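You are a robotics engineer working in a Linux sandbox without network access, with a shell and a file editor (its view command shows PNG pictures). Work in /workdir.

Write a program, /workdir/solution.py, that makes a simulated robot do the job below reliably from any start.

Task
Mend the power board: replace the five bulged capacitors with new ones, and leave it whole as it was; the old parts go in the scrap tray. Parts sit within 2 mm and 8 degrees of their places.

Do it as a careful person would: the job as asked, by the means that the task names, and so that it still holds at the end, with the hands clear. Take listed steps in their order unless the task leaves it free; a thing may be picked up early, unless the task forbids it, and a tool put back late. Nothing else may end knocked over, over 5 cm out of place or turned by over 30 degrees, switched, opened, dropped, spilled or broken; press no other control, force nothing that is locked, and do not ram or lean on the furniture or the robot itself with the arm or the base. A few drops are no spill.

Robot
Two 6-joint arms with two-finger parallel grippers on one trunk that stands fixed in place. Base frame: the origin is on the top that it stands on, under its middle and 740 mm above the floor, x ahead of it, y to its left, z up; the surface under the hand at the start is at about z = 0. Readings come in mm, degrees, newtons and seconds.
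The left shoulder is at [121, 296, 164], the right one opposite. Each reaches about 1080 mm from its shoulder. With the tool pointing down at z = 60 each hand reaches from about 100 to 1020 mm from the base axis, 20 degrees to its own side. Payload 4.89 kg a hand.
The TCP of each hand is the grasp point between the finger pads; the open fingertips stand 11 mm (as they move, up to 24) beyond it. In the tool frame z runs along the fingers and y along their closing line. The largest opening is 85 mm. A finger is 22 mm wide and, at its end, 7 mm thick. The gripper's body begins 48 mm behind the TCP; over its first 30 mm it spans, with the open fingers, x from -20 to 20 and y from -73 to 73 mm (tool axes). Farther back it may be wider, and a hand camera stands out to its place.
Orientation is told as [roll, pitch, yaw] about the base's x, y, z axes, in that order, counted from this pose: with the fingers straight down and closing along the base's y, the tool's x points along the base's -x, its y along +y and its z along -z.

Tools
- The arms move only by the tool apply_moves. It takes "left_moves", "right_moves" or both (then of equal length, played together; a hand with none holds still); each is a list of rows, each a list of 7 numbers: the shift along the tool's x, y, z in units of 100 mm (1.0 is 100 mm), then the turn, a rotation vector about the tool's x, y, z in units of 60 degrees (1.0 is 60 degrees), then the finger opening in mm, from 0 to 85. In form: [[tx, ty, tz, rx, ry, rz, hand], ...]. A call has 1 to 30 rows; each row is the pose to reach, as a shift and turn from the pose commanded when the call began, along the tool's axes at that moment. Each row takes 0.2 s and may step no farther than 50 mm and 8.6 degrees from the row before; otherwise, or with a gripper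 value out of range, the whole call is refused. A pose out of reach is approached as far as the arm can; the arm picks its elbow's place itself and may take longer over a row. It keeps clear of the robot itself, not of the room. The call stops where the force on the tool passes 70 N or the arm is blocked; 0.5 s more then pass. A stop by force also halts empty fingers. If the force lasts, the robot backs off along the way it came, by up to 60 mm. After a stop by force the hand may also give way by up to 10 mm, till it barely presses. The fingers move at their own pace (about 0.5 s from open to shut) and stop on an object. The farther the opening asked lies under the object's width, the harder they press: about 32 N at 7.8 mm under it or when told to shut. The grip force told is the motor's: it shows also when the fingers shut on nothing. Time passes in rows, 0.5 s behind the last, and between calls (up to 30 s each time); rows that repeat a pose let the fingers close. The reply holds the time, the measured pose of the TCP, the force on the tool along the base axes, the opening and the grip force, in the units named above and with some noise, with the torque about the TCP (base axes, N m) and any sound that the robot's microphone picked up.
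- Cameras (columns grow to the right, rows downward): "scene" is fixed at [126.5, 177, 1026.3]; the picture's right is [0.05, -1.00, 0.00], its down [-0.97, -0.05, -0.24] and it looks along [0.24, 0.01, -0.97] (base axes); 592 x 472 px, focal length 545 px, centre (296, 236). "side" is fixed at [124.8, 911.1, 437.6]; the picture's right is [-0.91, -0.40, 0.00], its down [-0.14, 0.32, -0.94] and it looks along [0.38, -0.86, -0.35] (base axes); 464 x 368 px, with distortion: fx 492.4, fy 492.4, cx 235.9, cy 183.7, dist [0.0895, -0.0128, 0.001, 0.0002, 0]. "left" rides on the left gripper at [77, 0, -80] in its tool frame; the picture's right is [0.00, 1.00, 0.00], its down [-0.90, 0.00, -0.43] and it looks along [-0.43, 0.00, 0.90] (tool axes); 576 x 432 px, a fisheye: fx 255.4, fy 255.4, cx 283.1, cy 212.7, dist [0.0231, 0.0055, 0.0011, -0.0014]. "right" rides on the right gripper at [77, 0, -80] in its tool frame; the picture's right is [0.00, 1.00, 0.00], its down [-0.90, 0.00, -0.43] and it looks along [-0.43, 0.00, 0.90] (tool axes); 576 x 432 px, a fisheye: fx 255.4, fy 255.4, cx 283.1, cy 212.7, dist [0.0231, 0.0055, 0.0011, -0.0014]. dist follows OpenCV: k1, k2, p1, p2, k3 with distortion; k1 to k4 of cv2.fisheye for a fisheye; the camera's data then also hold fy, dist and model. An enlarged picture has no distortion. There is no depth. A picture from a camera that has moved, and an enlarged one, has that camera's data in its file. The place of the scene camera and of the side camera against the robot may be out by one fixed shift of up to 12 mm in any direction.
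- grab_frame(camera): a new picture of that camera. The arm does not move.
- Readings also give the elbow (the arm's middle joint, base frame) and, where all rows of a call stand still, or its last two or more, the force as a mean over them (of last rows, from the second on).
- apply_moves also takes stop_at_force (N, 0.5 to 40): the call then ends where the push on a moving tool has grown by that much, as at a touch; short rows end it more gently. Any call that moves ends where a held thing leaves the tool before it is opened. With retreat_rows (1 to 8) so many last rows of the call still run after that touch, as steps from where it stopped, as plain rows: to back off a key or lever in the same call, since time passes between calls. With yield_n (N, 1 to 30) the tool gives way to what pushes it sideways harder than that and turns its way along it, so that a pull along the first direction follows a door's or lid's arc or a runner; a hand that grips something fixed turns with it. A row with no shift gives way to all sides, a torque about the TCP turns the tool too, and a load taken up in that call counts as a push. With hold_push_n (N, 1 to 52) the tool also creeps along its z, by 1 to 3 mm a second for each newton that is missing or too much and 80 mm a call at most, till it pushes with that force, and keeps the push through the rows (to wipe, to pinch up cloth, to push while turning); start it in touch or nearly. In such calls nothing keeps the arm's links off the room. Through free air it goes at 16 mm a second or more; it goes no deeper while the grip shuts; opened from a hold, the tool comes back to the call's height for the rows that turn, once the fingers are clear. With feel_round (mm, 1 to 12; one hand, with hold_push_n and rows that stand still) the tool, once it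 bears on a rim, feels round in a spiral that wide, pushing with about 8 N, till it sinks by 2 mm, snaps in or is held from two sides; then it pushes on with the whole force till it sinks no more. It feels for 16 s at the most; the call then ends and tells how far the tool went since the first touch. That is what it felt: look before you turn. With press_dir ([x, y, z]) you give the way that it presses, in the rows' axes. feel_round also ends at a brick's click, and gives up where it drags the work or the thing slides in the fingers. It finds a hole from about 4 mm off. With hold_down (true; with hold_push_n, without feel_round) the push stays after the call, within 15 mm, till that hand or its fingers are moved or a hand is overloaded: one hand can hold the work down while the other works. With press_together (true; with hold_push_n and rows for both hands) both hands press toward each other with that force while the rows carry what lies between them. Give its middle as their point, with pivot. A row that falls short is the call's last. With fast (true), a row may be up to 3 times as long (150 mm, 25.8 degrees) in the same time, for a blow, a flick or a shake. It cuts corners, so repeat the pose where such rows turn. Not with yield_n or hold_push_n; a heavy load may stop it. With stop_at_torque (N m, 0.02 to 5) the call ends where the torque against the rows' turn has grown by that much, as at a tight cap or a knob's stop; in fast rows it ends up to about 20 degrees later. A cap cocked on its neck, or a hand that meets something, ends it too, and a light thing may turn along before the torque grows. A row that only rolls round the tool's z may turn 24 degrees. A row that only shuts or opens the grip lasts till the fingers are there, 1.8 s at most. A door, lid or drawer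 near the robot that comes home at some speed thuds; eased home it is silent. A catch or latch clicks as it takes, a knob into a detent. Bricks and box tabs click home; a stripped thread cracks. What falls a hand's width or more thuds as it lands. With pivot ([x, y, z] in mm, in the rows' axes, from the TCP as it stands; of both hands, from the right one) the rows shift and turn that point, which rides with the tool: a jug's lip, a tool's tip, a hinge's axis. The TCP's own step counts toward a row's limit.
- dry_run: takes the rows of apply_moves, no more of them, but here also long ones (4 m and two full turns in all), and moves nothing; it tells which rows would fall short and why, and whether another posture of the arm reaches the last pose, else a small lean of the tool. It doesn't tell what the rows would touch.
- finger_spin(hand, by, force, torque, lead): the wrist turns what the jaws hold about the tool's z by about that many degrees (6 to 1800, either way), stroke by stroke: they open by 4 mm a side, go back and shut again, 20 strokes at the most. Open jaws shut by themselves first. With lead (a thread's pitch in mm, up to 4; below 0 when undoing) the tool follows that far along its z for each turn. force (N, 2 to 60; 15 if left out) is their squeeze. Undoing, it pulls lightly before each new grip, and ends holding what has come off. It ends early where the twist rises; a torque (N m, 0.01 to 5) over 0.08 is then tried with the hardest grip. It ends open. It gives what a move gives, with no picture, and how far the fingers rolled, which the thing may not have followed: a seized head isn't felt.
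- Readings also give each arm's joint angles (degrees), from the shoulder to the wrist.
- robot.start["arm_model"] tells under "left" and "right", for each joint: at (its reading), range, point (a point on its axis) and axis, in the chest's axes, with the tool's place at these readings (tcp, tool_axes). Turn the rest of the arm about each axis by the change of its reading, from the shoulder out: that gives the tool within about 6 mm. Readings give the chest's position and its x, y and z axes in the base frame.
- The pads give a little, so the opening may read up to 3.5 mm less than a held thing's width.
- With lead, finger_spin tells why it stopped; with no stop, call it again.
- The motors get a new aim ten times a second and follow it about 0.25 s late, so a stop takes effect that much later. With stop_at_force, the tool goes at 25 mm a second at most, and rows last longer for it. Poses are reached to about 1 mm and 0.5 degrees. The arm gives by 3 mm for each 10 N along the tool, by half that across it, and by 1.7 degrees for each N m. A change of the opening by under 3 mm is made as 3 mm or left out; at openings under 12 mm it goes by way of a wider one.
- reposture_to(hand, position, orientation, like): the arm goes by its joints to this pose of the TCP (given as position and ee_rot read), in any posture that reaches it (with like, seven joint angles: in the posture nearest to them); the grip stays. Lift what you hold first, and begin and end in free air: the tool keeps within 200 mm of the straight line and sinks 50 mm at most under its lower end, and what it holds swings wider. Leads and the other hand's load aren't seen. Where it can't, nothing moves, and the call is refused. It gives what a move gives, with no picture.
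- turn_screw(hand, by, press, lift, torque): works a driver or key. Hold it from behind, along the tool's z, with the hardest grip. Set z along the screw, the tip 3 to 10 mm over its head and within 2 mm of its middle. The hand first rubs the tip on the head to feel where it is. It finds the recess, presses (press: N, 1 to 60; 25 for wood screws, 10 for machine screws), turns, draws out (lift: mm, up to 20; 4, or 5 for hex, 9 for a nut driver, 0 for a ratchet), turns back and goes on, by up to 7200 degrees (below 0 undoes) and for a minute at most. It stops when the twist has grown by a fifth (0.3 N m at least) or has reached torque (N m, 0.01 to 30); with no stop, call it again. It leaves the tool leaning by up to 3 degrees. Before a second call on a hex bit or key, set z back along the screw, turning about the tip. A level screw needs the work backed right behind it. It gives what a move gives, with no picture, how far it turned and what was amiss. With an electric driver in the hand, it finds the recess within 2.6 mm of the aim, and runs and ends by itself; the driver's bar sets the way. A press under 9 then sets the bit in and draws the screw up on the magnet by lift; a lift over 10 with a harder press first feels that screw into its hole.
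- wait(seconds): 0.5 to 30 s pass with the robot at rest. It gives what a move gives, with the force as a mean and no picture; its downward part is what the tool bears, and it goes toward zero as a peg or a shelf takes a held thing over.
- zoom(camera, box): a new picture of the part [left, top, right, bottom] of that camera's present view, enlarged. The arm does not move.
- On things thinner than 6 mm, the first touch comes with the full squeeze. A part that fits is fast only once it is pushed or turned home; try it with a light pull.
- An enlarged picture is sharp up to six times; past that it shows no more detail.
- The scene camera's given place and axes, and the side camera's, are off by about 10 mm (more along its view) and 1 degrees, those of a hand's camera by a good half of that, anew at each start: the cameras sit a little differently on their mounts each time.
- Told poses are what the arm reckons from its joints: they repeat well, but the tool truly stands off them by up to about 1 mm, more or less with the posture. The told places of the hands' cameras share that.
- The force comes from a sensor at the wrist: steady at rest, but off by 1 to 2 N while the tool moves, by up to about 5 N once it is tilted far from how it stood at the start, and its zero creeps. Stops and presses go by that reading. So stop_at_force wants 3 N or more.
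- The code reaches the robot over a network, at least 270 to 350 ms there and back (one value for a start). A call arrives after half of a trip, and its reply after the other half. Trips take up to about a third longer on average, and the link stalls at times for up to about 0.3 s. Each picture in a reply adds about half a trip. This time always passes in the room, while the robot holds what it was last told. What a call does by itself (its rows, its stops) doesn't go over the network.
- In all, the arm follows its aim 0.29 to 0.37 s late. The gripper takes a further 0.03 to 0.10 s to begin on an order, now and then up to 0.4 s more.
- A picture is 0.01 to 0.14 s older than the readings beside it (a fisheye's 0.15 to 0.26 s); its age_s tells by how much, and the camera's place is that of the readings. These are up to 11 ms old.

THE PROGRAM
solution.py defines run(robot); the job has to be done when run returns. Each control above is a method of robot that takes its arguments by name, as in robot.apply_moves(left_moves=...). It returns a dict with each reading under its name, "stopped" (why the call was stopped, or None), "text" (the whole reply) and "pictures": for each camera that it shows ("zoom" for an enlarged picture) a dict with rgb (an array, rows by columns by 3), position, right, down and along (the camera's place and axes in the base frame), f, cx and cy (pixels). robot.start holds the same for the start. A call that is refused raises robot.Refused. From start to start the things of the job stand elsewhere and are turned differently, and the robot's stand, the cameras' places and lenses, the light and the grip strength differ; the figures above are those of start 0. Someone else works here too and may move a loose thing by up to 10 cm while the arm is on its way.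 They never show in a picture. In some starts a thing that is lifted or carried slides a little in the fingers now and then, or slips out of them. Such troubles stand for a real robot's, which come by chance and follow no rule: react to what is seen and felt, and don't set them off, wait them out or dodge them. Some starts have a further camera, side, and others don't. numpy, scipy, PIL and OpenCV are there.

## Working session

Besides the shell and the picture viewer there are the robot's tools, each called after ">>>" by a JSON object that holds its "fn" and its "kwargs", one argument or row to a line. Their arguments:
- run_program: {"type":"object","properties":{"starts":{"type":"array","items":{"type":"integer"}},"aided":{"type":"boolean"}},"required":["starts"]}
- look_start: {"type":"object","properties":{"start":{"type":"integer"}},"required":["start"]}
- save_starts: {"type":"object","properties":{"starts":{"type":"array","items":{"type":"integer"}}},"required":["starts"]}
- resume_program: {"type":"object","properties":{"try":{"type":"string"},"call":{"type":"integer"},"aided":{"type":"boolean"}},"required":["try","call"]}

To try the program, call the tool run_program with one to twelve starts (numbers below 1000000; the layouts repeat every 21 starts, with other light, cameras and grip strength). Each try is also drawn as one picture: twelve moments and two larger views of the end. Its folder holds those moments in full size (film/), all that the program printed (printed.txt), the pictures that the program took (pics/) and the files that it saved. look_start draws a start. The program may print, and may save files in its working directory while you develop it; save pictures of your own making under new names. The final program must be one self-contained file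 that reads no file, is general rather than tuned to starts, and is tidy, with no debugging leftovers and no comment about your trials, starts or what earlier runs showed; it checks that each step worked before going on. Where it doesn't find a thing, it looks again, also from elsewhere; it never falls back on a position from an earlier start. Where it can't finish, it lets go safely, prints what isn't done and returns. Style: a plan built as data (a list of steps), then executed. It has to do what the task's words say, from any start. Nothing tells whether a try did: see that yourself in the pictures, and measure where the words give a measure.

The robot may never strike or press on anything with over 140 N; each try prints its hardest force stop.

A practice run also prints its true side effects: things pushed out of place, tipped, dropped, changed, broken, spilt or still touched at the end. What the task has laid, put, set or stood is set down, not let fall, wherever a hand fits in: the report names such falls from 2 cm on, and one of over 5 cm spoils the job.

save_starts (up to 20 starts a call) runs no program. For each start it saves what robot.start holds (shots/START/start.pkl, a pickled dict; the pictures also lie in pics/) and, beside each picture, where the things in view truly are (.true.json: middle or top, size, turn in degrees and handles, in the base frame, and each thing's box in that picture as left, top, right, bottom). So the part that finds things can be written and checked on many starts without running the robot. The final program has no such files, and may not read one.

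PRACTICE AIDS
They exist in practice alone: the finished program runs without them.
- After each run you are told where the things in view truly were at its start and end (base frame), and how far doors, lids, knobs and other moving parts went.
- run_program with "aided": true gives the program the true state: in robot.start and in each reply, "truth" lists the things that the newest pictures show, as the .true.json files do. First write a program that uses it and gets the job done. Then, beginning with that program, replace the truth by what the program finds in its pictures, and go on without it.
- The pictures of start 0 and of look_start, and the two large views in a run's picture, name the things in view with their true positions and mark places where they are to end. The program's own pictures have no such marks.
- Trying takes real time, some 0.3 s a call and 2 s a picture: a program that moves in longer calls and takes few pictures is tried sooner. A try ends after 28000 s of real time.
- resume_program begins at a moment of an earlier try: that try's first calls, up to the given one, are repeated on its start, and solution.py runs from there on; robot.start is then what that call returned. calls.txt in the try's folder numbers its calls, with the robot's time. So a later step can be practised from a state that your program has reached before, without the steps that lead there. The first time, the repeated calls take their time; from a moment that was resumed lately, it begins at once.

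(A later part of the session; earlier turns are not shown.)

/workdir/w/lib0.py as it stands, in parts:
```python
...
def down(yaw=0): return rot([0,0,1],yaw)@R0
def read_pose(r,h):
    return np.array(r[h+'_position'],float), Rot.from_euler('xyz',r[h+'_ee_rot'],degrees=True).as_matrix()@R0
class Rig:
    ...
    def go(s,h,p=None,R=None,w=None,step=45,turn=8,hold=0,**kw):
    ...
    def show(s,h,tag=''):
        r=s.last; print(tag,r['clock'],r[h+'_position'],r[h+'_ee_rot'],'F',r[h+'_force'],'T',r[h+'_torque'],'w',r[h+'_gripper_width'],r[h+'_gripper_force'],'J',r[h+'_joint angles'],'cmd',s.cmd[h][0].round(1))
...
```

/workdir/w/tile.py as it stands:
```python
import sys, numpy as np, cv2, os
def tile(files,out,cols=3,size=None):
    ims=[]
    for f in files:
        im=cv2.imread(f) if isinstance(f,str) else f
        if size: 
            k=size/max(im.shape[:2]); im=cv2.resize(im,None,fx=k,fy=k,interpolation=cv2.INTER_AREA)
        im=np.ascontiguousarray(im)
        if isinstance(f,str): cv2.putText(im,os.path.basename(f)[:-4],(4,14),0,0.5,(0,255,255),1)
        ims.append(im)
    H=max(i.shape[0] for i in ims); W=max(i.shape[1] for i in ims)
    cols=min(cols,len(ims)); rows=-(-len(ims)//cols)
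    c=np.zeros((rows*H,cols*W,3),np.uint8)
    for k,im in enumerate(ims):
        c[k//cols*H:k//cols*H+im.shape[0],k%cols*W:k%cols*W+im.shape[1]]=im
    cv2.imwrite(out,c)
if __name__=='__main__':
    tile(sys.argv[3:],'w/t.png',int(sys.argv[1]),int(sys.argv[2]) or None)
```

```bash
cd /workdir; R=runs/005_start0; cut -c1-210 $R/printed.txt | grep -v '^left_\|^chest'; P=$R/pics; python3 w/tile.py 3 0 $(ls $P/*zoom.png)
```

```text
 1.8 [399.7, -42.6, 300.2] [0.1, 0.0, -0.1] F [0.4, -0.4, 0.2] T [0.06, 0.07, 0.02] w 85.0 0.1 J [32.7, 0.0, 0.0, 96.8, 97.0, 90.0, 32.7] cmd [400. -43. 300.]
 3.6 [321.3, 58.0, 130.1] [-0.1, 0.0, -0.1] F [0.3, -0.7, 0.5] T [0.09, 0.06, 0.01] w 44.5 0.0 J [47.1, 12.9, 0.0, 108.8, 121.6, 90.1, 47.2] cmd [322.  58. 130.]
still 4.8 [321.6, 57.8, 130.3] [0.1, 0.0, -0.1] F [0.3, -0.5, 0.6] T [0.06, 0.06, 0.02] w 44.5 0.0 J [47.0, 12.8, 0.0, 108.9, 121.7, 89.9, 47.1] cmd [322.  58. 130.]
still 5.9 [321.6, 57.8, 130.3] [0.1, 0.0, -0.1] F [0.0, -0.7, 0.4] T [0.09, 0.02, 0.01] w 44.5 0.1 J [47.0, 12.8, 0.0, 108.9, 121.7, 89.9, 47.1] cmd [322.  58. 130.]
still 7.0 [321.6, 57.8, 130.3] [0.1, 0.0, -0.1] F [0.7, -0.4, 0.8] T [0.05, 0.12, 0.01] w 44.5 0.1 J [47.0, 12.8, 0.0, 108.9, 121.7, 89.9, 47.1] cmd [322.  58. 130.]
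d 8.1 [322.7, 57.8, 130.4] [0.1, 0.0, -0.1] F [0.4, 0.0, 0.4] T [-0.01, 0.07, 0.0] w 44.5 0.1 J [46.9, 12.9, 0.0, 108.8, 121.7, 89.9, 47.0] cmd [322.3  58.  130. ]
d 9.2 [322.7, 57.7, 130.4] [0.1, 0.0, -0.1] F [0.5, -0.2, 0.2] T [0.02, 0.08, 0.0] w 44.5 0.0 J [46.9, 12.9, 0.0, 108.8, 121.7, 89.9, 47.0] cmd [322.6  58.  130. ]
d 10.3 [322.7, 57.7, 130.4] [0.1, 0.0, -0.1] F [0.7, -0.2, 0.2] T [0.02, 0.1, 0.0] w 44.5 0.1 J [46.9, 12.9, 0.0, 108.8, 121.7, 89.9, 47.0] cmd [322.9  58.  130. ]
d 11.4 [322.7, 57.7, 130.4] [0.1, 0.0, -0.1] F [0.4, 0.0, 0.4] T [-0.02, 0.07, 0.0] w 44.5 0.0 J [46.9, 12.9, 0.0, 108.8, 121.7, 89.9, 47.0] cmd [323.2  58.  130. ]
d 12.5 [322.7, 57.7, 130.4] [0.1, 0.0, -0.1] F [0.6, -0.2, 0.1] T [0.01, 0.09, 0.0] w 44.5 0.1 J [46.9, 12.9, 0.0, 108.8, 121.7, 89.9, 47.0] cmd [322.9  58.  130. ]
d 13.6 [322.7, 57.7, 130.4] [0.1, 0.0, -0.1] F [0.5, -0.2, 0.4] T [0.02, 0.08, -0.01] w 44.5 0.1 J [46.9, 12.9, 0.0, 108.8, 121.7, 89.9, 47.0] cmd [322.6  58.  130. ]
d 14.7 [322.7, 57.7, 130.4] [0.1, 0.0, -0.1] F [0.4, -0.1, 0.3] T [0.01, 0.07, 0.0] w 44.5 0.1 J [46.9, 12.9, 0.0, 108.8, 121.7, 89.9, 47.0] cmd [322.3  58.  130. ]
d 15.8 [321.4, 57.8, 130.5] [0.1, 0.0, -0.1] F [0.4, 0.3, 0.5] T [-0.06, 0.05, 0.0] w 44.5 0.1 J [47.0, 12.8, 0.0, 108.9, 121.7, 89.9, 47.1] cmd [322.  58. 130.]
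d 16.9 [327.1, 58.0, 130.5] [0.1, 0.1, -0.1] F [-0.3, 0.2, -0.8] T [-0.04, -0.04, 0.0] w 44.5 0.0 J [46.6, 13.2, 0.0, 108.4, 121.6, 89.9, 46.7] cmd [327.  58. 130.]
d 18.0 [321.7, 57.7, 130.3] [0.1, 0.0, -0.1] F [-0.3, 0.5, 0.5] T [-0.09, -0.02, -0.01] w 44.5 0.1 J [47.0, 12.8, 0.0, 108.9, 121.8, 90.0, 47.1] cmd [322.  58. 130.]
 19.7 [322.1, 58.0, 60.8] [0.0, 0.1, -0.1] F [-0.5, -0.4, -0.3] T [0.03, -0.09, 0.01] w 44.5 0.1 J [47.0, 18.9, 0.0, 113.3, 132.2, 89.9, 47.1] cmd [322.  58.  61.]
shut 22.3 [322.0, 57.6, 61.3] [0.0, 0.0, -0.1] F [-0.1, -0.1, -0.5] T [-0.04, -0.07, 0.0] w 29.2 31.9 J [47.0, 18.8, 0.0, 113.3, 132.1, 90.0, 47.1] cmd [322.  58.  61.]
clock: 22.3
right_position: [322.0, 57.6, 61.3]
right_ee_rot: [0.0, 0.0, -0.1]
right_force: [-0.1, -0.1, -0.5]
right_mean force: [-0.23, -0.5, 0.11]
right_torque: [-0.04, -0.07, 0.0]
right_gripper_width: 29.2
right_gripper_force: 31.9
right_joint angles: [47.0, 18.8, 0.0, 113.3, 132.1, 90.0, 47.1]
right_elbow: [147.9, -315.0, 566.1]
right joints allow a turn about the tool's z of: [120.0, -220.0]
pull 25.6 [322.0, 57.6, 61.3] [0.1, 0.0, -0.1] F [0.3, 0.4, -3.4] T [-0.02, -0.08, 0.0] w 29.2 31.5 J [47.0, 18.8, 0.0, 113.3, 132.2, 89.9, 47.1] cmd [322.  58.  62.]
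    [([382.0, 58.0, 35.0], -90.0, 0), ([322.0, 58.0, 36.0], -90.0, 0), ([390.0, -2.0, 30.0], -90.0, 0), ([342.0, -2.0, 30.0], -90.0, 0), ([312.0, -48.0, 30.0], -90.0, 0), ([350.0, 36.0, 37.0], -90.0, 0)]
pull 27.1 [321.9, 57.3, 61.8] [0.1, 0.0, -0.1] F [0.3, 0.6, -4.2] T [-0.08, -0.05, 0.0] w 29.2 32.2 J [47.0, 18.7, 0.0, 113.3, 132.1, 89.9, 47.1] cmd [322.  58.  63.]
    [([382.0, 58.0, 35.0], -90.0, 0), ([322.0, 58.0, 36.0], -90.0, 0), ([390.0, -2.0, 30.0], -90.0, 0), ([342.0, -2.0, 30.0], -90.0, 0), ([312.0, -48.0, 30.0], -90.0, 0), ([350.0, 36.0, 37.0], -90.0, 0)]
pull 28.6 [321.8, 57.5, 62.6] [0.1, 0.0, -0.1] F [0.4, 0.5, -4.3] T [-0.08, 0.0, -0.01] w 29.2 32.2 J [47.0, 18.7, 0.0, 113.3, 132.0, 89.9, 47.1] cmd [322.  58.  64.]
    [([382.0, 58.0, 35.0], -90.0, 0), ([322.0, 58.0, 37.0], -90.0, 0), ([390.0, -2.0, 30.0], -90.0, 0), ([342.0, -2.0, 30.0], -90.0, 0), ([312.0, -48.0, 30.0], -90.0, 0), ([350.0, 36.0, 37.0], -90.0, 0)]
pull 30.2 [322.1, 57.8, 66.6] [0.1, 0.0, -0.1] F [-0.9, 0.4, 1.1] T [-0.07, -0.08, -0.01] w 29.2 31.2 J [47.0, 18.3, 0.0, 113.0, 131.4, 89.9, 47.1] cmd [322.  58.  65.]
    [([382.0, 58.0, 35.0], -90.0, 0), ([322.0, 58.0, 41.0], -90.0, 0), ([390.0, -2.0, 30.0], -90.0, 0), ([342.0, -2.0, 30.0], -90.0, 0), ([312.0, -48.0, 30.0], -90.0, 0), ([350.0, 36.0, 37.0], -90.0, 0)]
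pull 32.5 [322.1, 57.8, 67.1] [0.1, 0.0, -0.1] F [0.1, 1.1, 1.6] T [-0.16, 0.02, 0.0] w 29.2 31.6 J [47.0, 18.3, 0.0, 113.0, 131.3, 89.9, 47.1] cmd [322.  58.  66.]
    [([382.0, 58.0, 35.0], -90.0, 0), ([322.0, 58.0, 41.0], -90.0, 0), ([390.0, -2.0, 30.0], -90.0, 0), ([342.0, -2.0, 30.0], -90.0, 0), ([312.0, -48.0, 30.0], -90.0, 0), ([350.0, 36.0, 37.0], -90.0, 0)]
pull 34.0 [322.1, 57.8, 67.1] [0.1, 0.0, -0.1] F [0.3, 0.6, 0.1] T [-0.07, 0.0, 0.0] w 29.2 31.8 J [47.0, 18.3, 0.0, 113.0, 131.3, 89.9, 47.1] cmd [322.  58.  67.]
    [([382.0, 58.0, 35.0], -90.0, 0), ([322.0, 58.0, 41.0], -90.0, 0), ([390.0, -2.0, 30.0], -90.0, 0), ([342.0, -2.0, 30.0], -90.0, 0), ([312.0, -48.0, 30.0], -90.0, 0), ([350.0, 36.0, 37.0], -90.0, 0)]
pull 35.6 [321.9, 58.0, 67.8] [0.1, 0.0, -0.1] F [0.1, 0.9, -0.7] T [-0.15, -0.01, -0.02] w 29.2 32.2 J [47.0, 18.2, 0.0, 112.9, 131.2, 89.9, 47.1] cmd [322.  58.  68.]
    [([382.0, 58.0, 35.0], -90.0, 0), ([322.0, 58.0, 42.0], -90.0, 0), ([390.0, -2.0, 30.0], -90.0, 0), ([342.0, -2.0, 30.0], -90.0, 0), ([312.0, -48.0, 30.0], -90.0, 0), ([350.0, 36.0, 37.0], -90.0, 0)]
pull 37.1 [321.7, 57.8, 69.9] [0.1, 0.0, -0.1] F [0.1, 0.1, -1.3] T [-0.05, 0.01, -0.02] w 29.2 31.4 J [47.0, 18.0, 0.0, 112.8, 130.9, 89.9, 47.1] cmd [322.  58.  70.]
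    [([382.0, 58.0, 35.0], -90.0, 0), ([322.0, 58.0, 44.0], -90.0, 0), ([390.0, -2.0, 30.0], -90.0, 0), ([342.0, -2.0, 30.0], -90.0, 0), ([312.0, -48.0, 30.0], -90.0, 0), ([350.0, 36.0, 37.0], -90.0, 0)]
pull 38.6 [321.9, 57.7, 71.5] [0.1, 0.0, -0.1] F [-0.3, 0.4, -0.7] T [-0.07, -0.03, 0.0] w 29.2 31.8 J [47.0, 17.8, 0.0, 112.7, 130.6, 89.9, 47.1] cmd [322.  58.  72.]
    [([382.0, 58.0, 35.0], -90.0, 0), ([322.0, 58.0, 46.0], -90.0, 0), ([390.0, -2.0, 30.0], -90.0, 0), ([342.0, -2.0, 30.0], -90.0, 0), ([312.0, -48.0, 30.0], -90.0, 0), ([350.0, 36.0, 37.0], -90.0, 0)]
pull 40.1 [321.8, 57.7, 75.3] [0.1, 0.0, -0.1] F [0.1, 0.0, -0.9] T [-0.01, 0.01, -0.01] w 29.2 31.4 J [47.0, 17.5, 0.0, 112.5, 130.0, 89.9, 47.1] cmd [322.  58.  75.]
    [([382.0, 58.0, 35.0], -90.0, 0), ([322.0, 58.0, 50.0], -90.0, 0), ([390.0, -2.0, 30.0], -90.0, 0), ([342.0, -2.0, 30.0], -90.0, 0), ([312.0, -48.0, 30.0], -90.0, 0), ([350.0, 36.0, 37.0], -90.0, 0)]
up 41.4 [321.7, 57.6, 130.2] [0.1, 0.0, -0.1] F [0.1, -0.1, -1.1] T [-0.02, 0.01, -0.03] w 29.2 31.6 J [47.0, 12.8, 0.0, 108.9, 121.7, 89.9, 47.1] cmd [322.  58. 130.]
    [([382.0, 58.0, 35.0], -90.0, 0), ([322.0, 58.0, 105.0], -90.0, 0), ([390.0, -2.0, 30.0], -90.0, 0), ([342.0, -2.0, 30.0], -90.0, 0), ([312.0, -48.0, 30.0], -90.0, 0), ([350.0, 36.0, 37.0], -90.0, 0)]
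right hand would fall short: row 1 (row 1: joint 3 at its end (1 is at the shoulder); short by 48.0 mm and 0.0 degrees; no clear posture reaches the last pose from here; it does with the tool turned by [30.0, 0
{'stopped': None, 'text': 'every row is in reach', 'every row is in reach': '', 'truth': [{'name': 'new capacitor', 'centre': [509.0, 140.0, 15.0], 'size': [29.0, 29.0, 46.0], 'yaw': 70.0, 'tilt': 90, 'foot_top
left hand would fall short: row 1 (row 1: the arm would meet the robot's body; short by 94.0 mm and 0.0 degrees; no clear posture reaches the last pose from here)
```

View /workdir/w/t.png

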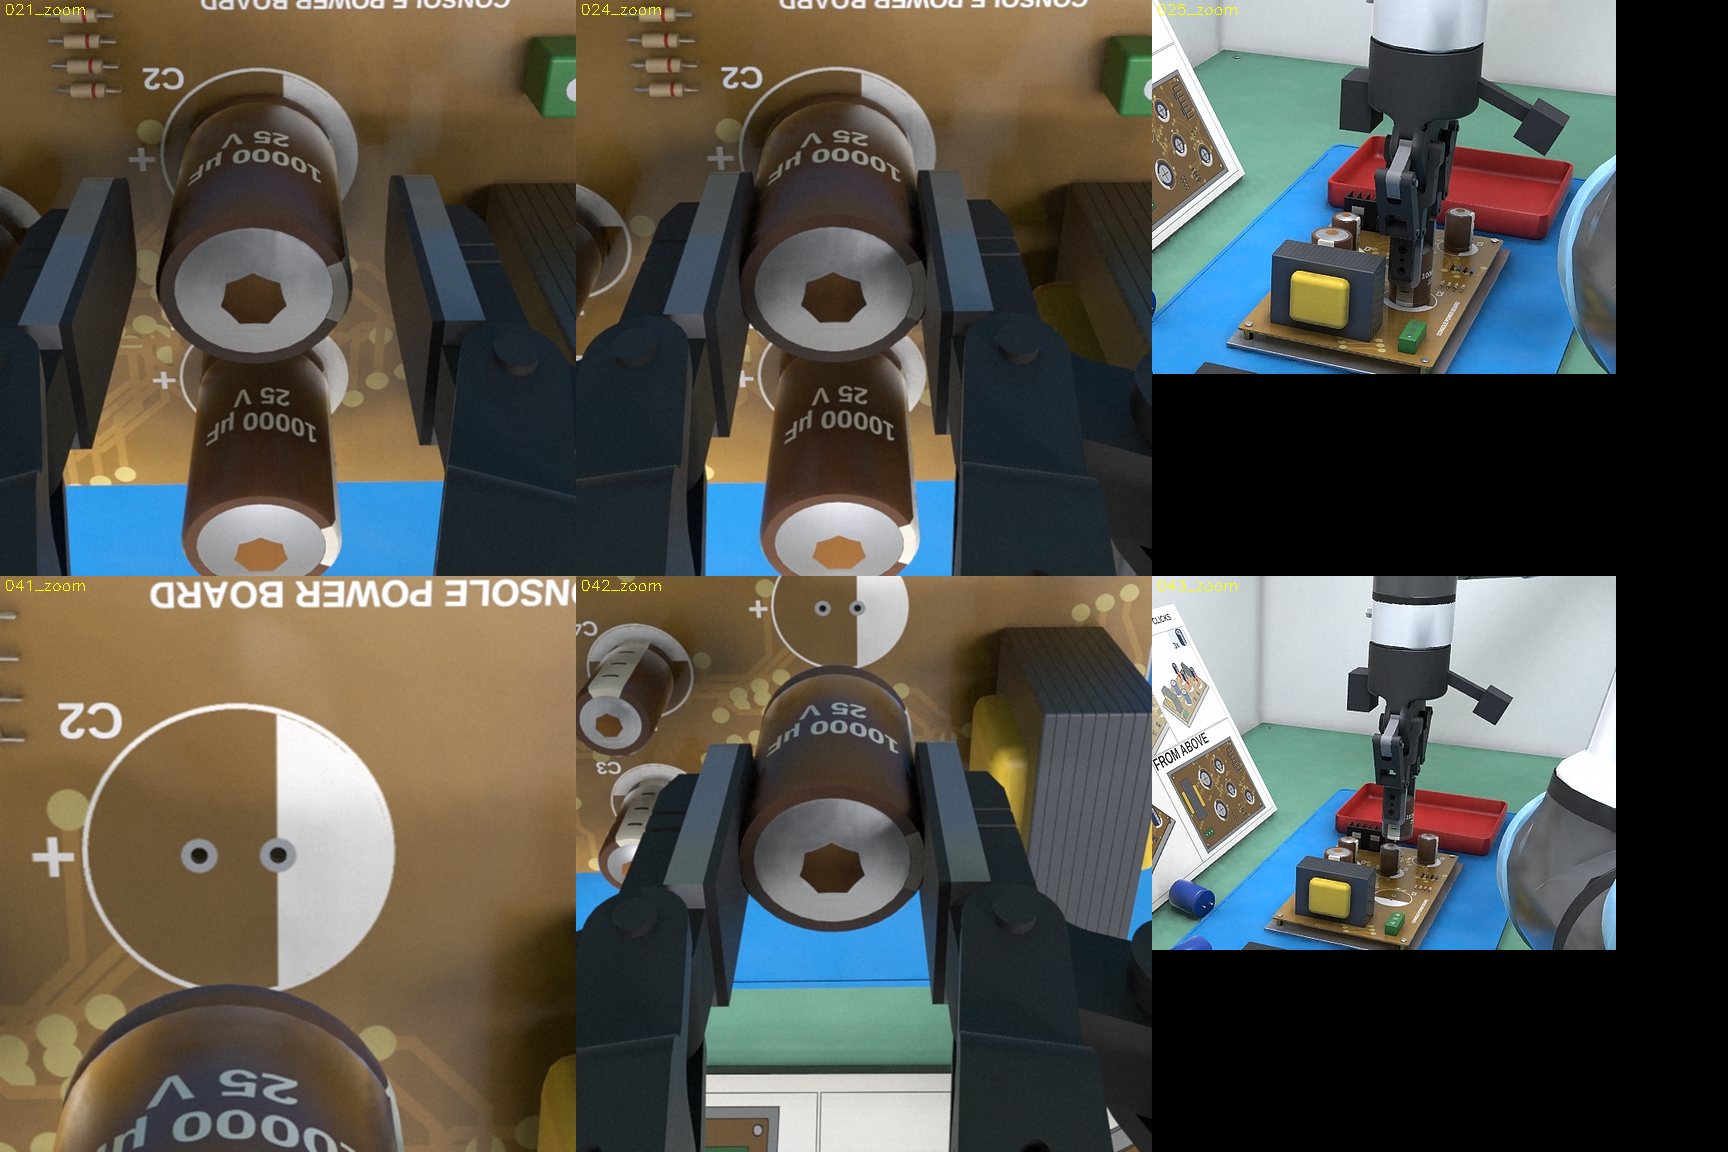

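```bash
cd /workdir; cat > w/e3.py <<'E'
def run(robot):
    g=Rig(robot); h='right'; g.w[h]=0; g.cmd[h]=(np.array([322.,58,130]),down(0))
    def tr():
        print('   ',[(t['centre'],t['yaw'],t['tilt']) for t in g.last['truth'] if t['name']=='power board' or (t['name']=='bulged capacitor' and abs(t['centre'][0]-322)<9 and t['centre'][1]>40)], [l for l in g.last['text'].split('\n') if not l.startswith(('left','right','chest','clock'))])
    for dx,dy,yaw in [(0,0,0),(1,0,0),(1.7,0,0),(2.5,0,0),(0,1,0),(0,1.7,0),(0,2.5,0),(0,0,6),(0,0,12),(0,0,18)]:
        print('=====',dx,dy,yaw)
        g.go(h,[322+dx,58+dy,72],down(yaw),hold=1); g.show(h,'above'); tr()
        g.go(h,[322+dx,58+dy,55],step=1,stop_at_force=8); g.show(h,'touch'); tr()
        g.go(h,hold=8,hold_push_n=25); g.show(h,'press'); tr(); 
        g.cmd[h]=read_pose(g.last,h)
        r=robot.wait(seconds=0.5); g.last=r; g.show(h,'wait')
        g.cmd[h]=read_pose(g.last,h)
        p=g.cmd[h][0].copy(); p[2]=80
        g.go(h,p,step=3,hold=1); g.show(h,'out'); tr()
        g.cmd[h]=read_pose(g.last,h)
E
cat w/lib0.py w/e3.py > solution.py
```

```text
(no output)
```

>>> {"fn": "resume_program", "kwargs": {
  "try": "005_start0",
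  "call": 35,
  "aided": true
}}

```text
start 0: the program ran to its end; ended at 151 s after 50 calls; force stops 0; side effects: rc old1 is still touched; picture: runs/006_start0/film.png
truly, at the start (base frame, mm): new capacitor middle [509.0, 140.0, 15.0], turned 70.0 degrees; new capacitor middle [456.0, 261.0, 19.0], turned -14.0 degrees; new capacitor middle [434.0, 331.0, 15.0], turned 39.0 degrees; new capacitor middle [300.0, 370.0, 11.0], turned -112.0 degrees; new capacitor middle [365.0, 376.0, 11.0], turned -41.0 degrees; bulged capacitor middle [382.0, 58.0, 35.0], turned -90.0 degrees; bulged capacitor middle [322.0, 58.0, 35.0], turned -90.0 degrees; bulged capacitor middle [390.0, -2.0, 30.0], turned -90.0 degrees; bulged capacitor middle [342.0, -2.0, 30.0], turned -90.0 degrees; bulged capacitor middle [312.0, -48.0, 30.0], turned -90.0 degrees; scrap top [350.0, -186.0, 8.0], turned -90.0 degrees; recap leaflet middle [637.0, 44.0, 133.0], turned -91.0 degrees; power board middle [350.0, 36.0, 37.0], turned -90.0 degrees; recap kit mat middle [350.0, 36.0, 6.0], turned -90.0 degrees; microfibre cloth middle [335.0, 512.0, 15.0], its own corners [[419.0, 480.0, 9.0], [357.0, 535.0, 1.0], [215.0, 560.0, 1.0], [357.0, 409.0, 1.0]], 26% lying open; scrap tray middle [350.0, -186.0, 17.0], turned -90.0 degrees
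truly, at the end (base frame, mm): new capacitor middle [510.0, 140.0, 15.0], turned 70.0 degrees; new capacitor middle [456.0, 261.0, 19.0], turned -14.0 degrees; new capacitor middle [434.0, 331.0, 15.0], turned 38.0 degrees; new capacitor middle [300.0, 371.0, 11.0], turned 157.0 degrees; new capacitor middle [365.0, 376.0, 11.0], turned -41.0 degrees; bulged capacitor middle [383.0, 59.0, 35.0], turned -90.0 degrees; bulged capacitor middle [320.0, 59.0, 48.0], turned -72.0 degrees; bulged capacitor middle [391.0, -1.0, 30.0], turned -90.0 degrees; bulged capacitor middle [343.0, -1.0, 30.0], turned -90.0 degrees; bulged capacitor middle [313.0, -47.0, 30.0], turned -90.0 degrees; scrap top [350.0, -186.0, 8.0], turned -90.0 degrees; power board middle [351.0, 37.0, 37.0], turned -90.0 degrees; recap kit mat middle [350.0, 37.0, 6.0], turned -90.0 degrees; scrap tray middle [350.0, -186.0, 17.0], turned -90.0 degrees; recap leaflet middle [637.0, 44.0, 133.0], turned -91.0 degrees; microfibre cloth middle [335.0, 512.0, 15.0], its own corners [[419.0, 480.0, 9.0], [357.0, 535.0, 1.0], [215.0, 560.0, 1.0], [357.0, 409.0, 1.0]], 26% lying open
1.8 J [46.9, 18.4, 0.0, 113.4, 132.1, 89.8, 35.1] cmd [321.8  57.7  64.6]
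    [([321.0, 58.0, 41.0], -78.0, 9), ([351.0, 37.0, 37.0], -90.0, 0)] ["stopped in row 12 (right hand): the force on the tool changed by as much as was asked; the commanded pose now lies on the row's line, as far along as the tool got"]
press 136.1 [323.7, 58.5, 63.7] [0.2, -0.3, 11.8] F [1.0, -4.6, 24.4] T [-0.22, 0.08, 0.02] w 29.2 32.0 J [46.9, 18.7, 0.0, 113.2, 132.3, 90.0, 35.1] cmd [321.8  57.7  64.6]
    [([322.0, 58.0, 40.0], -78.0, 13), ([351.0, 37.0, 37.0], -90.0, 0)] []
wait 137.4 [323.7, 58.6, 63.7] [0.2, -0.4, 11.8] F [0.9, -4.2, 24.4] T [-0.25, 0.05, 0.02] w 29.2 31.5 J [46.9, 18.7, 0.0, 113.2, 132.3, 90.0, 35.1] cmd [323.7  58.5  63.7]
out 139.7 [322.1, 57.4, 69.4] [0.3, -0.1, 11.8] F [-0.4, 0.1, -0.3] T [-0.03, -0.03, -0.02] w 29.2 31.7 J [46.9, 17.9, 0.0, 113.1, 131.4, 89.8, 35.1] cmd [323.7  58.6  80. ]
    [([321.0, 58.0, 46.0], -78.0, 13), ([351.0, 37.0, 37.0], -90.0, 0)] []
===== 0 0 18
above 141.0 [322.0, 58.5, 72.2] [-0.2, -0.1, 17.8] F [-0.1, -0.9, -1.3] T [0.11, -0.02, -0.01] w 29.2 32.1 J [47.2, 17.9, 0.0, 112.5, 130.3, 90.2, 29.4] cmd [322.  58.  72.]
    [([321.0, 59.0, 49.0], -72.0, 13), ([351.0, 37.0, 37.0], -90.0, 0)] []
STOP stopped in row 13 (right hand): the force on the tool changed by as much as was asked; the commanded pose now lies on the row's line, as far along as the tool got
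touch 144.4 [322.0, 58.4, 63.7] [-0.2, 0.0, 17.8] F [-0.3, 0.1, 0.5] T [-0.02, -0.06, -0.01] w 29.2 31.6 J [47.2, 18.7, 0.0, 113.0, 131.6, 90.2, 29.4] cmd [322.   58.4  63.7]
    [([321.0, 58.0, 40.0], -72.0, 13), ([351.0, 37.0, 37.0], -90.0, 0)] ["stopped in row 13 (right hand): the force on the tool changed by as much as was asked; the commanded pose now lies on the row's line, as far along as the tool got"]
press 147.1 [324.7, 59.4, 61.9] [-0.1, -0.4, 17.8] F [3.7, -2.1, 23.4] T [-0.13, 0.03, 0.02] w 29.2 31.9 J [47.1, 19.1, 0.0, 112.9, 132.3, 90.3, 29.3] cmd [322.   58.4  63.7]
    [([323.0, 59.0, 39.0], -72.0, 20), ([351.0, 37.0, 37.0], -90.0, 0)] []
wait 148.4 [324.7, 59.4, 61.9] [-0.1, -0.5, 17.8] F [3.5, -1.4, 23.3] T [-0.17, -0.02, 0.02] w 29.2 32.1 J [47.1, 19.1, 0.0, 113.0, 132.4, 90.3, 29.3] cmd [324.7  59.4  61.9]
out 150.9 [321.9, 59.1, 70.1] [-0.2, 0.0, 17.8] F [-0.8, -0.4, -0.5] T [0.04, -0.1, -0.02] w 29.2 32.1 J [47.2, 18.2, 0.0, 112.6, 130.7, 90.2, 29.4] cmd [324.7  59.4  80. ]
    [([320.0, 59.0, 48.0], -72.0, 21), ([351.0, 37.0, 37.0], -90.0, 0)] []
```

```bash
cd /workdir; R=runs/006_start0; grep -v '^STOP\|^wait' $R/printed.txt | sed 's/ J \[[^]]*\]//; s/ T \[[^]]*\]//; s/"stopped in row.*got"/stop/' | paste -sd' ' | sed 's/ \(=====\|above\|touch\|press\|out\)/\n\1/g; s/\.0\b//g; s/  */ /g' | head -44; sed -n 34,42p $R/calls.txt
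```

```text
===== 0 0 0
above 44.2 [321.6, 57.8, 71.9] [0.1, 0, -0.1] F [0.1, 0.1, 0.3] w 29.2 31.9 cmd [322. 58. 72.] [([322, 58, 46], -90, 0), ([350, 36, 37], -90, 0)] []
touch 47.5 [321.9, 58.3, 65.9] [0.1, 0, -0.1] F [0.1, 0.4, 2.7] w 29.2 31.4 cmd [321.9 58.3 65.9] [([322, 59, 40], -90, 0), ([350, 36, 37], -90, 0)] [stop]
press 50.2 [322.1, 58, 60.7] [0, 0, -0.1] F [-5.1, -5.6, 23.2] w 29.2 31.9 cmd [321.9 58.3 65.9] [([322, 59, 35], -90, 0), ([350, 36, 37], -90, 0)] ['heard: snap']
out 54 [322.1, 58.1, 70.1] [0.1, 0, -0.1] F [-0.1, 0.1, -1] w 29.2 31.9 cmd [322.1 58. 80. ] [([322, 58, 45], -90, 0), ([350, 36, 37], -90, 0)] ['heard: pop']
===== 1 0 0
above 55.3 [323, 57.7, 72] [0.1, 0, -0.1] F [-0.5, -0.2, -0.4] w 29.2 31.8 cmd [323. 58. 72.] [([323, 58, 46], -90, 0), ([350, 36, 37], -90, 0)] []
touch 58.6 [322.5, 58.4, 65.5] [0.1, 0, -0.1] F [-0.7, 0, 1.3] w 29.2 32.2 cmd [322.5 58.4 65.5] [([322, 59, 40], -90, 1), ([350, 36, 37], -90, 0)] [stop]
press 61.3 [322.4, 58.1, 60.4] [0, -0.1, -0.1] F [-5.5, -5.2, 23.7] w 29.2 31.7 cmd [322.5 58.4 65.5] [([322, 59, 35], -90, 1), ([350, 36, 37], -90, 0)] ['heard: snap']
out 65.1 [322.5, 58.2, 70.9] [0.1, 0, -0.1] F [-0.9, -0.3, -0.5] w 29.2 32.3 cmd [322.4 58.2 80. ] [([322, 59, 46], -90, 1), ([350, 36, 37], -90, 0)] ['heard: pop']
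===== 1.7 0 0
above 66.5 [323.6, 58, 71.7] [0.1, 0, -0.1] F [-0.7, -0.1, -0.3] w 29.2 31.8 cmd [323.7 58. 72. ] [([323, 59, 46], -90, 1), ([350, 36, 37], -90, 0)] []
touch 69.6 [323.4, 57.9, 65.6] [0.1, 0.1, -0.1] F [-0.9, -0.6, 2] w 29.2 31.4 cmd [323.4 57.9 65.6] [([323, 58, 40], -90, 2), ([350, 36, 37], -90, 0)] [stop]
press 72.3 [323.3, 58, 60.7] [0.2, 0, 0] F [-9.6, -1.8, 23] w 29.2 31.6 cmd [323.4 57.9 65.6] [([323, 59, 35], -90, 2), ([350, 36, 37], -90, 0)] ['heard: snap']
out 76.1 [323.9, 57.8, 70.3] [0.1, 0, -0.1] F [-0.5, -0.2, -0.9] w 29.2 31.5 cmd [323.4 58. 80. ] [([323, 58, 45], -90, 2), ([350, 36, 37], -90, 0)] ['heard: pop']
===== 2.5 0 0
above 77.4 [324.7, 58.1, 72.2] [-0.5, 0, 0.4] F [-0.5, 0.7, -0.9] w 29.2 31.5 cmd [324.5 58. 72. ] [([324, 58, 47], -89, 2), ([350, 36, 37], -90, 0)] []
touch 80.3 [324, 58.5, 65.6] [-0.4, 0.1, 0.4] F [-0.4, 0.8, 1.7] w 29.2 32.3 cmd [324. 58.5 65.6] [([323, 59, 41], -89, 2), ([350, 36, 37], -90, 0)] [stop]
press 83 [324.1, 58.2, 60.5] [-0.3, 0, 0.3] F [-7.7, -5, 24.4] w 29.2 32 cmd [324. 58.5 65.6] [([323, 59, 35], -90, 2), ([351, 36, 37], -90, 0)] ['heard: snap']
out 86.9 [324.2, 58.1, 70.4] [-0.3, 0, 0.4] F [-0.8, 0, -0.4] w 29.2 31.7 cmd [324.2 58.3 80. ] [([324, 58, 46], -90, 2), ([351, 36, 37], -90, 0)] ['heard: pop']
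===== 0 1 0
above 88.2 [322.2, 58.9, 72.3] [0.2, 0.1, -0.1] F [-0.1, 0.8, -0.4] w 29.2 32.1 cmd [322. 59. 72.] [([322, 59, 47], -90, 2), ([351, 36, 37], -90, 0)] []
touch 91.2 [322.2, 58.6, 65.6] [0.2, 0.1, -0.1] F [-0.7, -0.1, 1.3] w 29.2 31.7 cmd [322.2 58.6 65.6] [([322, 59, 41], -90, 2), ([351, 36, 37], -90, 0)] [stop]
press 93.9 [322.6, 58.9, 65.3] [0.1, 0.2, -0.1] F [-3.6, -5.5, 25.2] w 29.2 31.9 cmd [322.2 58.6 65.6] [([322, 59, 41], -90, 4), ([351, 36, 37], -90, 0)] []
out 97.3 [322.7, 58.8, 70.7] [0.2, 0.1, -0.1] F [-0.3, 0, -0.6] w 29.2 31.9 cmd [322.7 58.9 80. ] [([322, 59, 46], -90, 4), ([351, 36, 37], -90, 0)] []
===== 0 1.7 0
above 98.6 [321.7, 59.8, 71.6] [-0.3, 0, -0.1] F [0.2, -0.2, -0.8] w 29.2 31.6 cmd [322. 59.7 72. ] [([321, 60, 47], -90, 4), ([351, 36, 37], -90, 0)] []
touch 101.6 [321.9, 59.9, 65.6] [-0.3, 0, -0.1] F [-0.8, -0.5, 1] w 29.2 31.7 cmd [321.9 59.9 65.6] [([321, 60, 41], -90, 4), ([351, 36, 37], -90, 0)] [stop]
press 104.3 [322.4, 60, 65.2] [-0.3, 0, -0.1] F [-3, -5.7, 25.3] w 29.2 31.4 cmd [321.9 59.9 65.6] [([321, 60, 41], -90, 4), ([351, 37, 37], -90, 0)] []
out 107.7 [321.6, 60, 69.9] [-0.3, 0, -0.1] F [-0.7, 1.2, -1.1] w 29.2 31.7 cmd [322.4 60. 80. ] [([321, 60, 45], -90, 5), ([351, 37, 37], -90, 0)] []
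===== 0 2.5 0
above 109 [322.1, 59.9, 72.3] [0.2, 0.1, -0.1] F [-0.7, 0, -0.7] w 29.2 31.9 cmd [322. 60.5 72. ] [([321, 61, 48], -90, 5), ([351, 37, 37], -90, 0)] []
touch 111.9 [322, 59.9, 65.3] [0.2, 0.1, -0.1] F [-0.9, -0.4, 0.9] w 29.2 31.1 cmd [322. 59.9 65.3] [([321, 61, 41], -90, 5), ([351, 37, 37], -90, 0)] [stop]
press 114.6 [322.5, 60.1, 64.9] [0.1, 0.1, -0.1] F [-3.5, -5.3, 24.3] w 29.2 31.7 cmd [322. 59.9 65.3] [([322, 61, 40], -90, 6), ([351, 37, 37], -90, 0)] []
out 118.3 [322, 60, 70.2] [0.2, 0.1, -0.1] F [-0.5, -0.4, -0.3] w 29.2 31.9 cmd [322.6 60.1 80. ] [([321, 61, 46], -90, 6), ([351, 37, 37], -90, 0)] []
===== 0 0 6
above 119.6 [322.4, 58, 71.9] [-0.3, 0.1, 5.9] F [-0.5, 0.1, -0.7] w 29.2 31.6 cmd [322. 58. 72.] [([321, 58, 48], -84, 6), ([351, 37, 37], -90, 0)] []
touch 122.7 [322, 58, 65.1] [-0.3, 0.1, 5.9] F [-0.6, -0.5, 1.3] w 29.2 31.8 cmd [322. 58. 65.1] [([321, 58, 41], -84, 6), ([351, 37, 37], -90, 0)] [stop]
press 125.4 [323.5, 58.2, 64.4] [-0.3, 0, 5.9] F [-1.7, -5.5, 25.1] w 29.2 31.8 cmd [322. 58. 65.1] [([322, 59, 40], -84, 9), ([351, 37, 37], -90, 0)] []
out 129 [321.8, 58.3, 70.3] [-0.3, -0.1, 6.3] F [-0.5, 1.1, -0.4] w 29.2 31.5 cmd [323.5 58.3 80. ] [([321, 59, 46], -83, 9), ([351, 37, 37], -90, 0)] []
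===== 0 0 12
above 130.3 [321.7, 57.3, 71.8] [0.3, -0.1, 11.8] F [-0.4, -0.2, -1.7] w 29.2 31.7 cmd [322. 58. 72.] [([321, 58, 48], -78, 9), ([351, 37, 37], -90, 0)] []
touch 133.4 [321.8, 57.7, 64.6] [0.3, -0.2, 11.8] F [-0.1, -0.6, 1] w 29.2 31.8 cmd [321.8 57.7 64.6] [([321, 58, 41], -78, 9), ([351, 37, 37], -90, 0)] [stop]
press 136.1 [323.7, 58.5, 63.7] [0.2, -0.3, 11.8] F [1, -4.6, 24.4] w 29.2 32 cmd [321.8 57.7 64.6] [([322, 58, 40], -78, 13), ([351, 37, 37], -90, 0)] []
34 42.1 s zoom
35 42.6 s zoom
36 44.2 s apply_moves
37 47.5 s apply_moves
38 50.2 s apply_moves
39 51.5 s wait
40 54.0 s apply_moves
41 55.3 s apply_moves
42 58.6 s apply_moves
```

```bash
cd /workdir; mkdir -p src; cat > w/lib1.py <<'E'
import numpy as np, cv2, pickle, json
from scipy.spatial.transform import Rotation as Rot
UP=np.array([0.,0.,1.])
TOOL_DOWN=np.diag([-1.,1.,-1.])
def unit(v):
    v=np.asarray(v,float); return v/(np.linalg.norm(v,axis=-1,keepdims=True)+1e-12)
def turn(axis,deg): return Rot.from_rotvec(unit(axis)*np.radians(deg)).as_matrix()
def pose(p,R=np.eye(3)):
    T=np.eye(4); T[:3,:3]=R; T[:3,3]=p; return T
def wrap(a): return (a+180)%360-180
def angle(A,B): return np.degrees(np.linalg.norm(Rot.from_matrix(A[:3,:3].T@B[:3,:3]).as_rotvec()))
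def heading(d): return np.array([np.cos(np.radians(d)),np.sin(np.radians(d)),0])
inv=np.linalg.inv
def cam_pose(c): return pose(c['position'],Rot.from_matrix(np.stack([c['right'],c['down'],c['along']],1)).as_matrix())
class Arm:
    def __init__(s,robot,name):
        s.robot,s.name=robot,name; m=robot.start['arm_model'][name]
        s.side=1 if name=='right' else -1
        s.base=np.array(m['point'][0])+robot.start['chest position']
        s.r=robot.start; s.cmd=s.at(); s.w=85.; s.n=5
        s.lens=robot.start['pictures'][name]; s.mount=inv(s.cmd)@cam_pose(s.lens)
    def at(s): return pose(s.r[s.name+'_position'],Rot.from_euler('xyz',s.r[s.name+'_ee_rot'],degrees=True).as_matrix()@TOOL_DOWN)
    def ik(s,T):
        z=T[:3,2]; W5=T[:3,3]-242*z; d=W5-s.base; rho=np.hypot(*d[:2])
        if rho<150: return None
        psi=np.degrees(np.arctan2(d[1],d[0])-np.arcsin(s.side*134/rho)); u=heading(psi); n=heading(psi+90)
        e=unit(np.cross(z,n)); d=d-100*e; r,h=d@u,d[2]
        c=(r*r+h*h-425**2-392**2)/(2*425*392)
        if abs(c)>1: return None
        j3=np.arccos(c); j2=np.arctan2(r,h)-np.arctan2(392*np.sin(j3),425+392*c)
        j4=j2+j3-np.arctan2(-e[2],e@u); j5=np.arccos(-s.side*z@n)
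        j6=s.side*np.arctan2(e@T[:3,1],-e@T[:3,0])
        return np.array([s.side*psi,*np.degrees([j2,j3,j4,j5,j6])])
    def path(s,A,B,step=45,tstep=7.5):
        qa,qb=s.ik(A),s.ik(B)
        def at(t):
            z=unit(A[:3,2]*(1-t)+B[:3,2]*t); x=unit(np.cross([0,1,0.001],z)) if abs(z[1])<.9 else unit(np.cross([1,0,0],z))
            T=pose(A[:3,3]*(1-t)+B[:3,3]*t,np.stack([x,np.cross(z,x),z],1))
            return T@pose([0,0,0],turn(UP,s.side*(qa[5]*(1-t)+qb[5]*t-s.ik(T)[5])))
        n=max(1,int(np.ceil(np.linalg.norm(A[:3,3]-B[:3,3])/step)))
        while True:
            L=[at(i/n) for i in range(n+1)]
            m=max(angle(a,b) for a,b in zip(L,L[1:]))
            if m<=tstep: return L[1:]
            n=int(np.ceil(n*m/tstep))
    def rows(s,L,w):
        out=[]
        for T in L:
            D=inv(s.cmd)@T; out.append([float(v) for v in(*D[:3,3]/100,*np.degrees(Rot.from_matrix(D[:3,:3]).as_rotvec())/60,w)])
        return out
    def play(s,L,w=None,**kw):
        s.w=s.w if w is None else w
        while L:
            c,L=L[:30],L[30:]
            s.r=s.robot.apply_moves(**{s.name+'_moves':s.rows(c,s.w)},**kw); s.cmd=c[-1].copy()
            M=s.at()
            if s.r['stopped'] or np.linalg.norm(M[:3,3]-s.cmd[:3,3])>3:
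                print('OFF',s.r['stopped'],M[:3,3],s.cmd[:3,3],[l for l in s.r['text'].split('\n') if not l.startswith(('left_','right_','chest','clock'))])
            if s.r['stopped']: s.cmd=M; break
        return s.r
    def go(s,*way,w=None,step=45,hold=2,**kw):
        L=[]; A=s.cmd
        for B in way: L+=s.path(A,B,step); A=B
        return s.play(L+[A]*hold,w,**kw)
    def zoom(s,P,rad):
        C=s.at()@s.mount; x,y,z=(inv(C)@[*P,1])[:3]; c=s.lens
        r=np.hypot(x,y)+1e-9; t=np.arctan2(r,z); k=c['dist']; td=t*(1+k[0]*t**2+k[1]*t**4+k[2]*t**6+k[3]*t**8)
        u,v=c['cx']+c['f']*td*x/r,c['cy']+c['f']*td*y/r; a=c['f']*np.arctan(rad/np.hypot(r,z))
        a=min(max(a,44),u,v,576-u,432-v)
        return s.robot.zoom(camera=s.name,box=[int(round(q)) for q in(u-a,v-a,u+a,v+a)])['pictures']['zoom']
    def view(s,P,dist,az,tilt,yaw,off=10):
        """camera at dist from P in direction (az, tilt from vertical); P shows off degrees above the picture's centre"""
        Q=turn(heading(az+90),tilt); d=Q@UP
        R=Q@turn(UP,yaw)@np.array([[0,1,0],[1,0,0],[0,0,-1.]]).T@turn([1,0,0],-off)
        return pose(np.array(P)+d*dist,R)@inv(s.mount)
    def show(s,tag=''):
        r=s.r;h=s.name; print(tag,r['clock'],r[h+'_position'],r[h+'_ee_rot'],'F',r[h+'_force'],'w',r[h+'_gripper_width'],'J',r[h+'_joint angles'],'ik',s.ik(s.at()).round(1))
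    def swing(s,psi,rad=330,z=380):
        A=s.cmd; p0=s.side*s.ik(A)[0]
        way=[pose([*A[:2,3],z],A[:3,:3])]
        for a in np.linspace(p0,psi,int(abs(psi-p0)/14)+2):
            p=s.base+rad*heading(a)+s.side*134*heading(a+90); p[2]=z
            way.append(pose(p,turn(UP,a)@TOOL_DOWN))
        return s.go(*way)
N=[0]
def save(pic,name,arm=None,**meta):
    d={k:(v.tolist() if isinstance(v,np.ndarray) else v) for k,v in pic.items() if k!='rgb'}
    if arm: d['tool']=arm.at().tolist(); d['width']=arm.r[arm.name+'_gripper_width']; d['truth']=arm.r.get('truth')
    d.update(meta); f=f'd{N[0]:03d}_{name}'; N[0]+=1
    json.dump(d,open(f+'.json','w')); cv2.imwrite(f+'.png',pic['rgb'][...,::-1])
E
cat > w/e4.py <<'E'
def run(robot):
    L,R=Arm(robot,'left'),Arm(robot,'right')
    L.show(); R.show()
    R.go(pose([559,-43,340],TOOL_DOWN),pose([350,-43,340],TOOL_DOWN))
    # left camera looks level at the right hand
    C=pose([350,330,330],np.array([[-1,0,0],[0,0,-1],[0,-1,0.]]).T)
    T=C@inv(L.mount); T=pose([350,300,230],turn([1,0,0],-70)@turn(UP,90)@TOOL_DOWN); print(L.ik(T))
    L.go(T); L.show('L')
    for yaw,w in[(0,30),(90,30),(90,60)]:
        R.go(pose([350,40,130],turn(UP,yaw)@TOOL_DOWN),w=w); R.show('R')
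        save(robot.zoom(camera='side',box=[200,20,400,220])['pictures']['zoom'],'hand',R)
    L.go(pose([450,450,380],TOOL_DOWN))
    L.swing(165); L.show('parked')
    R.go(pose([350,36,250],TOOL_DOWN),w=85)
    save(robot.grab_frame(camera='scene')['pictures']['scene'],'scene')
    B=[350,36,19]
    for dist,az,tilt,yaw in [(300,0,0,0),(230,180,25,0),(230,90,30,-90),(230,-90,30,90),(260,0,15,180),(230,135,35,-45),(230,-135,35,45)]:
        T=R.view(B,dist,az,tilt,yaw); R.go(T); R.show('v')
        save(R.zoom(B,140),'board',R)
        save(R.zoom([350,10,19],75),'boardz',R)
    T=R.view([350,100,0],520,0,0,0,0); R.go(T); R.show('over')
    save(robot.grab_frame(camera='right')['pictures']['right'],'over',R)
    save(R.zoom([350,280,0],250),'overz',R)
    save(R.zoom([350,-80,0],250),'overz',R)
    T=R.view([550,150,50],420,130,40,-60,0); R.go(T); R.show('leaf')
    save(R.zoom([550,150,50],300),'leaf',R)
    T=R.view([600,50,100],420,-150,50,20,0); R.go(T); R.show('leaf')
    save(R.zoom([600,50,100],300),'leaf',R)
E
cat w/lib1.py w/e4.py > solution.py
```

```text
(no output)
```

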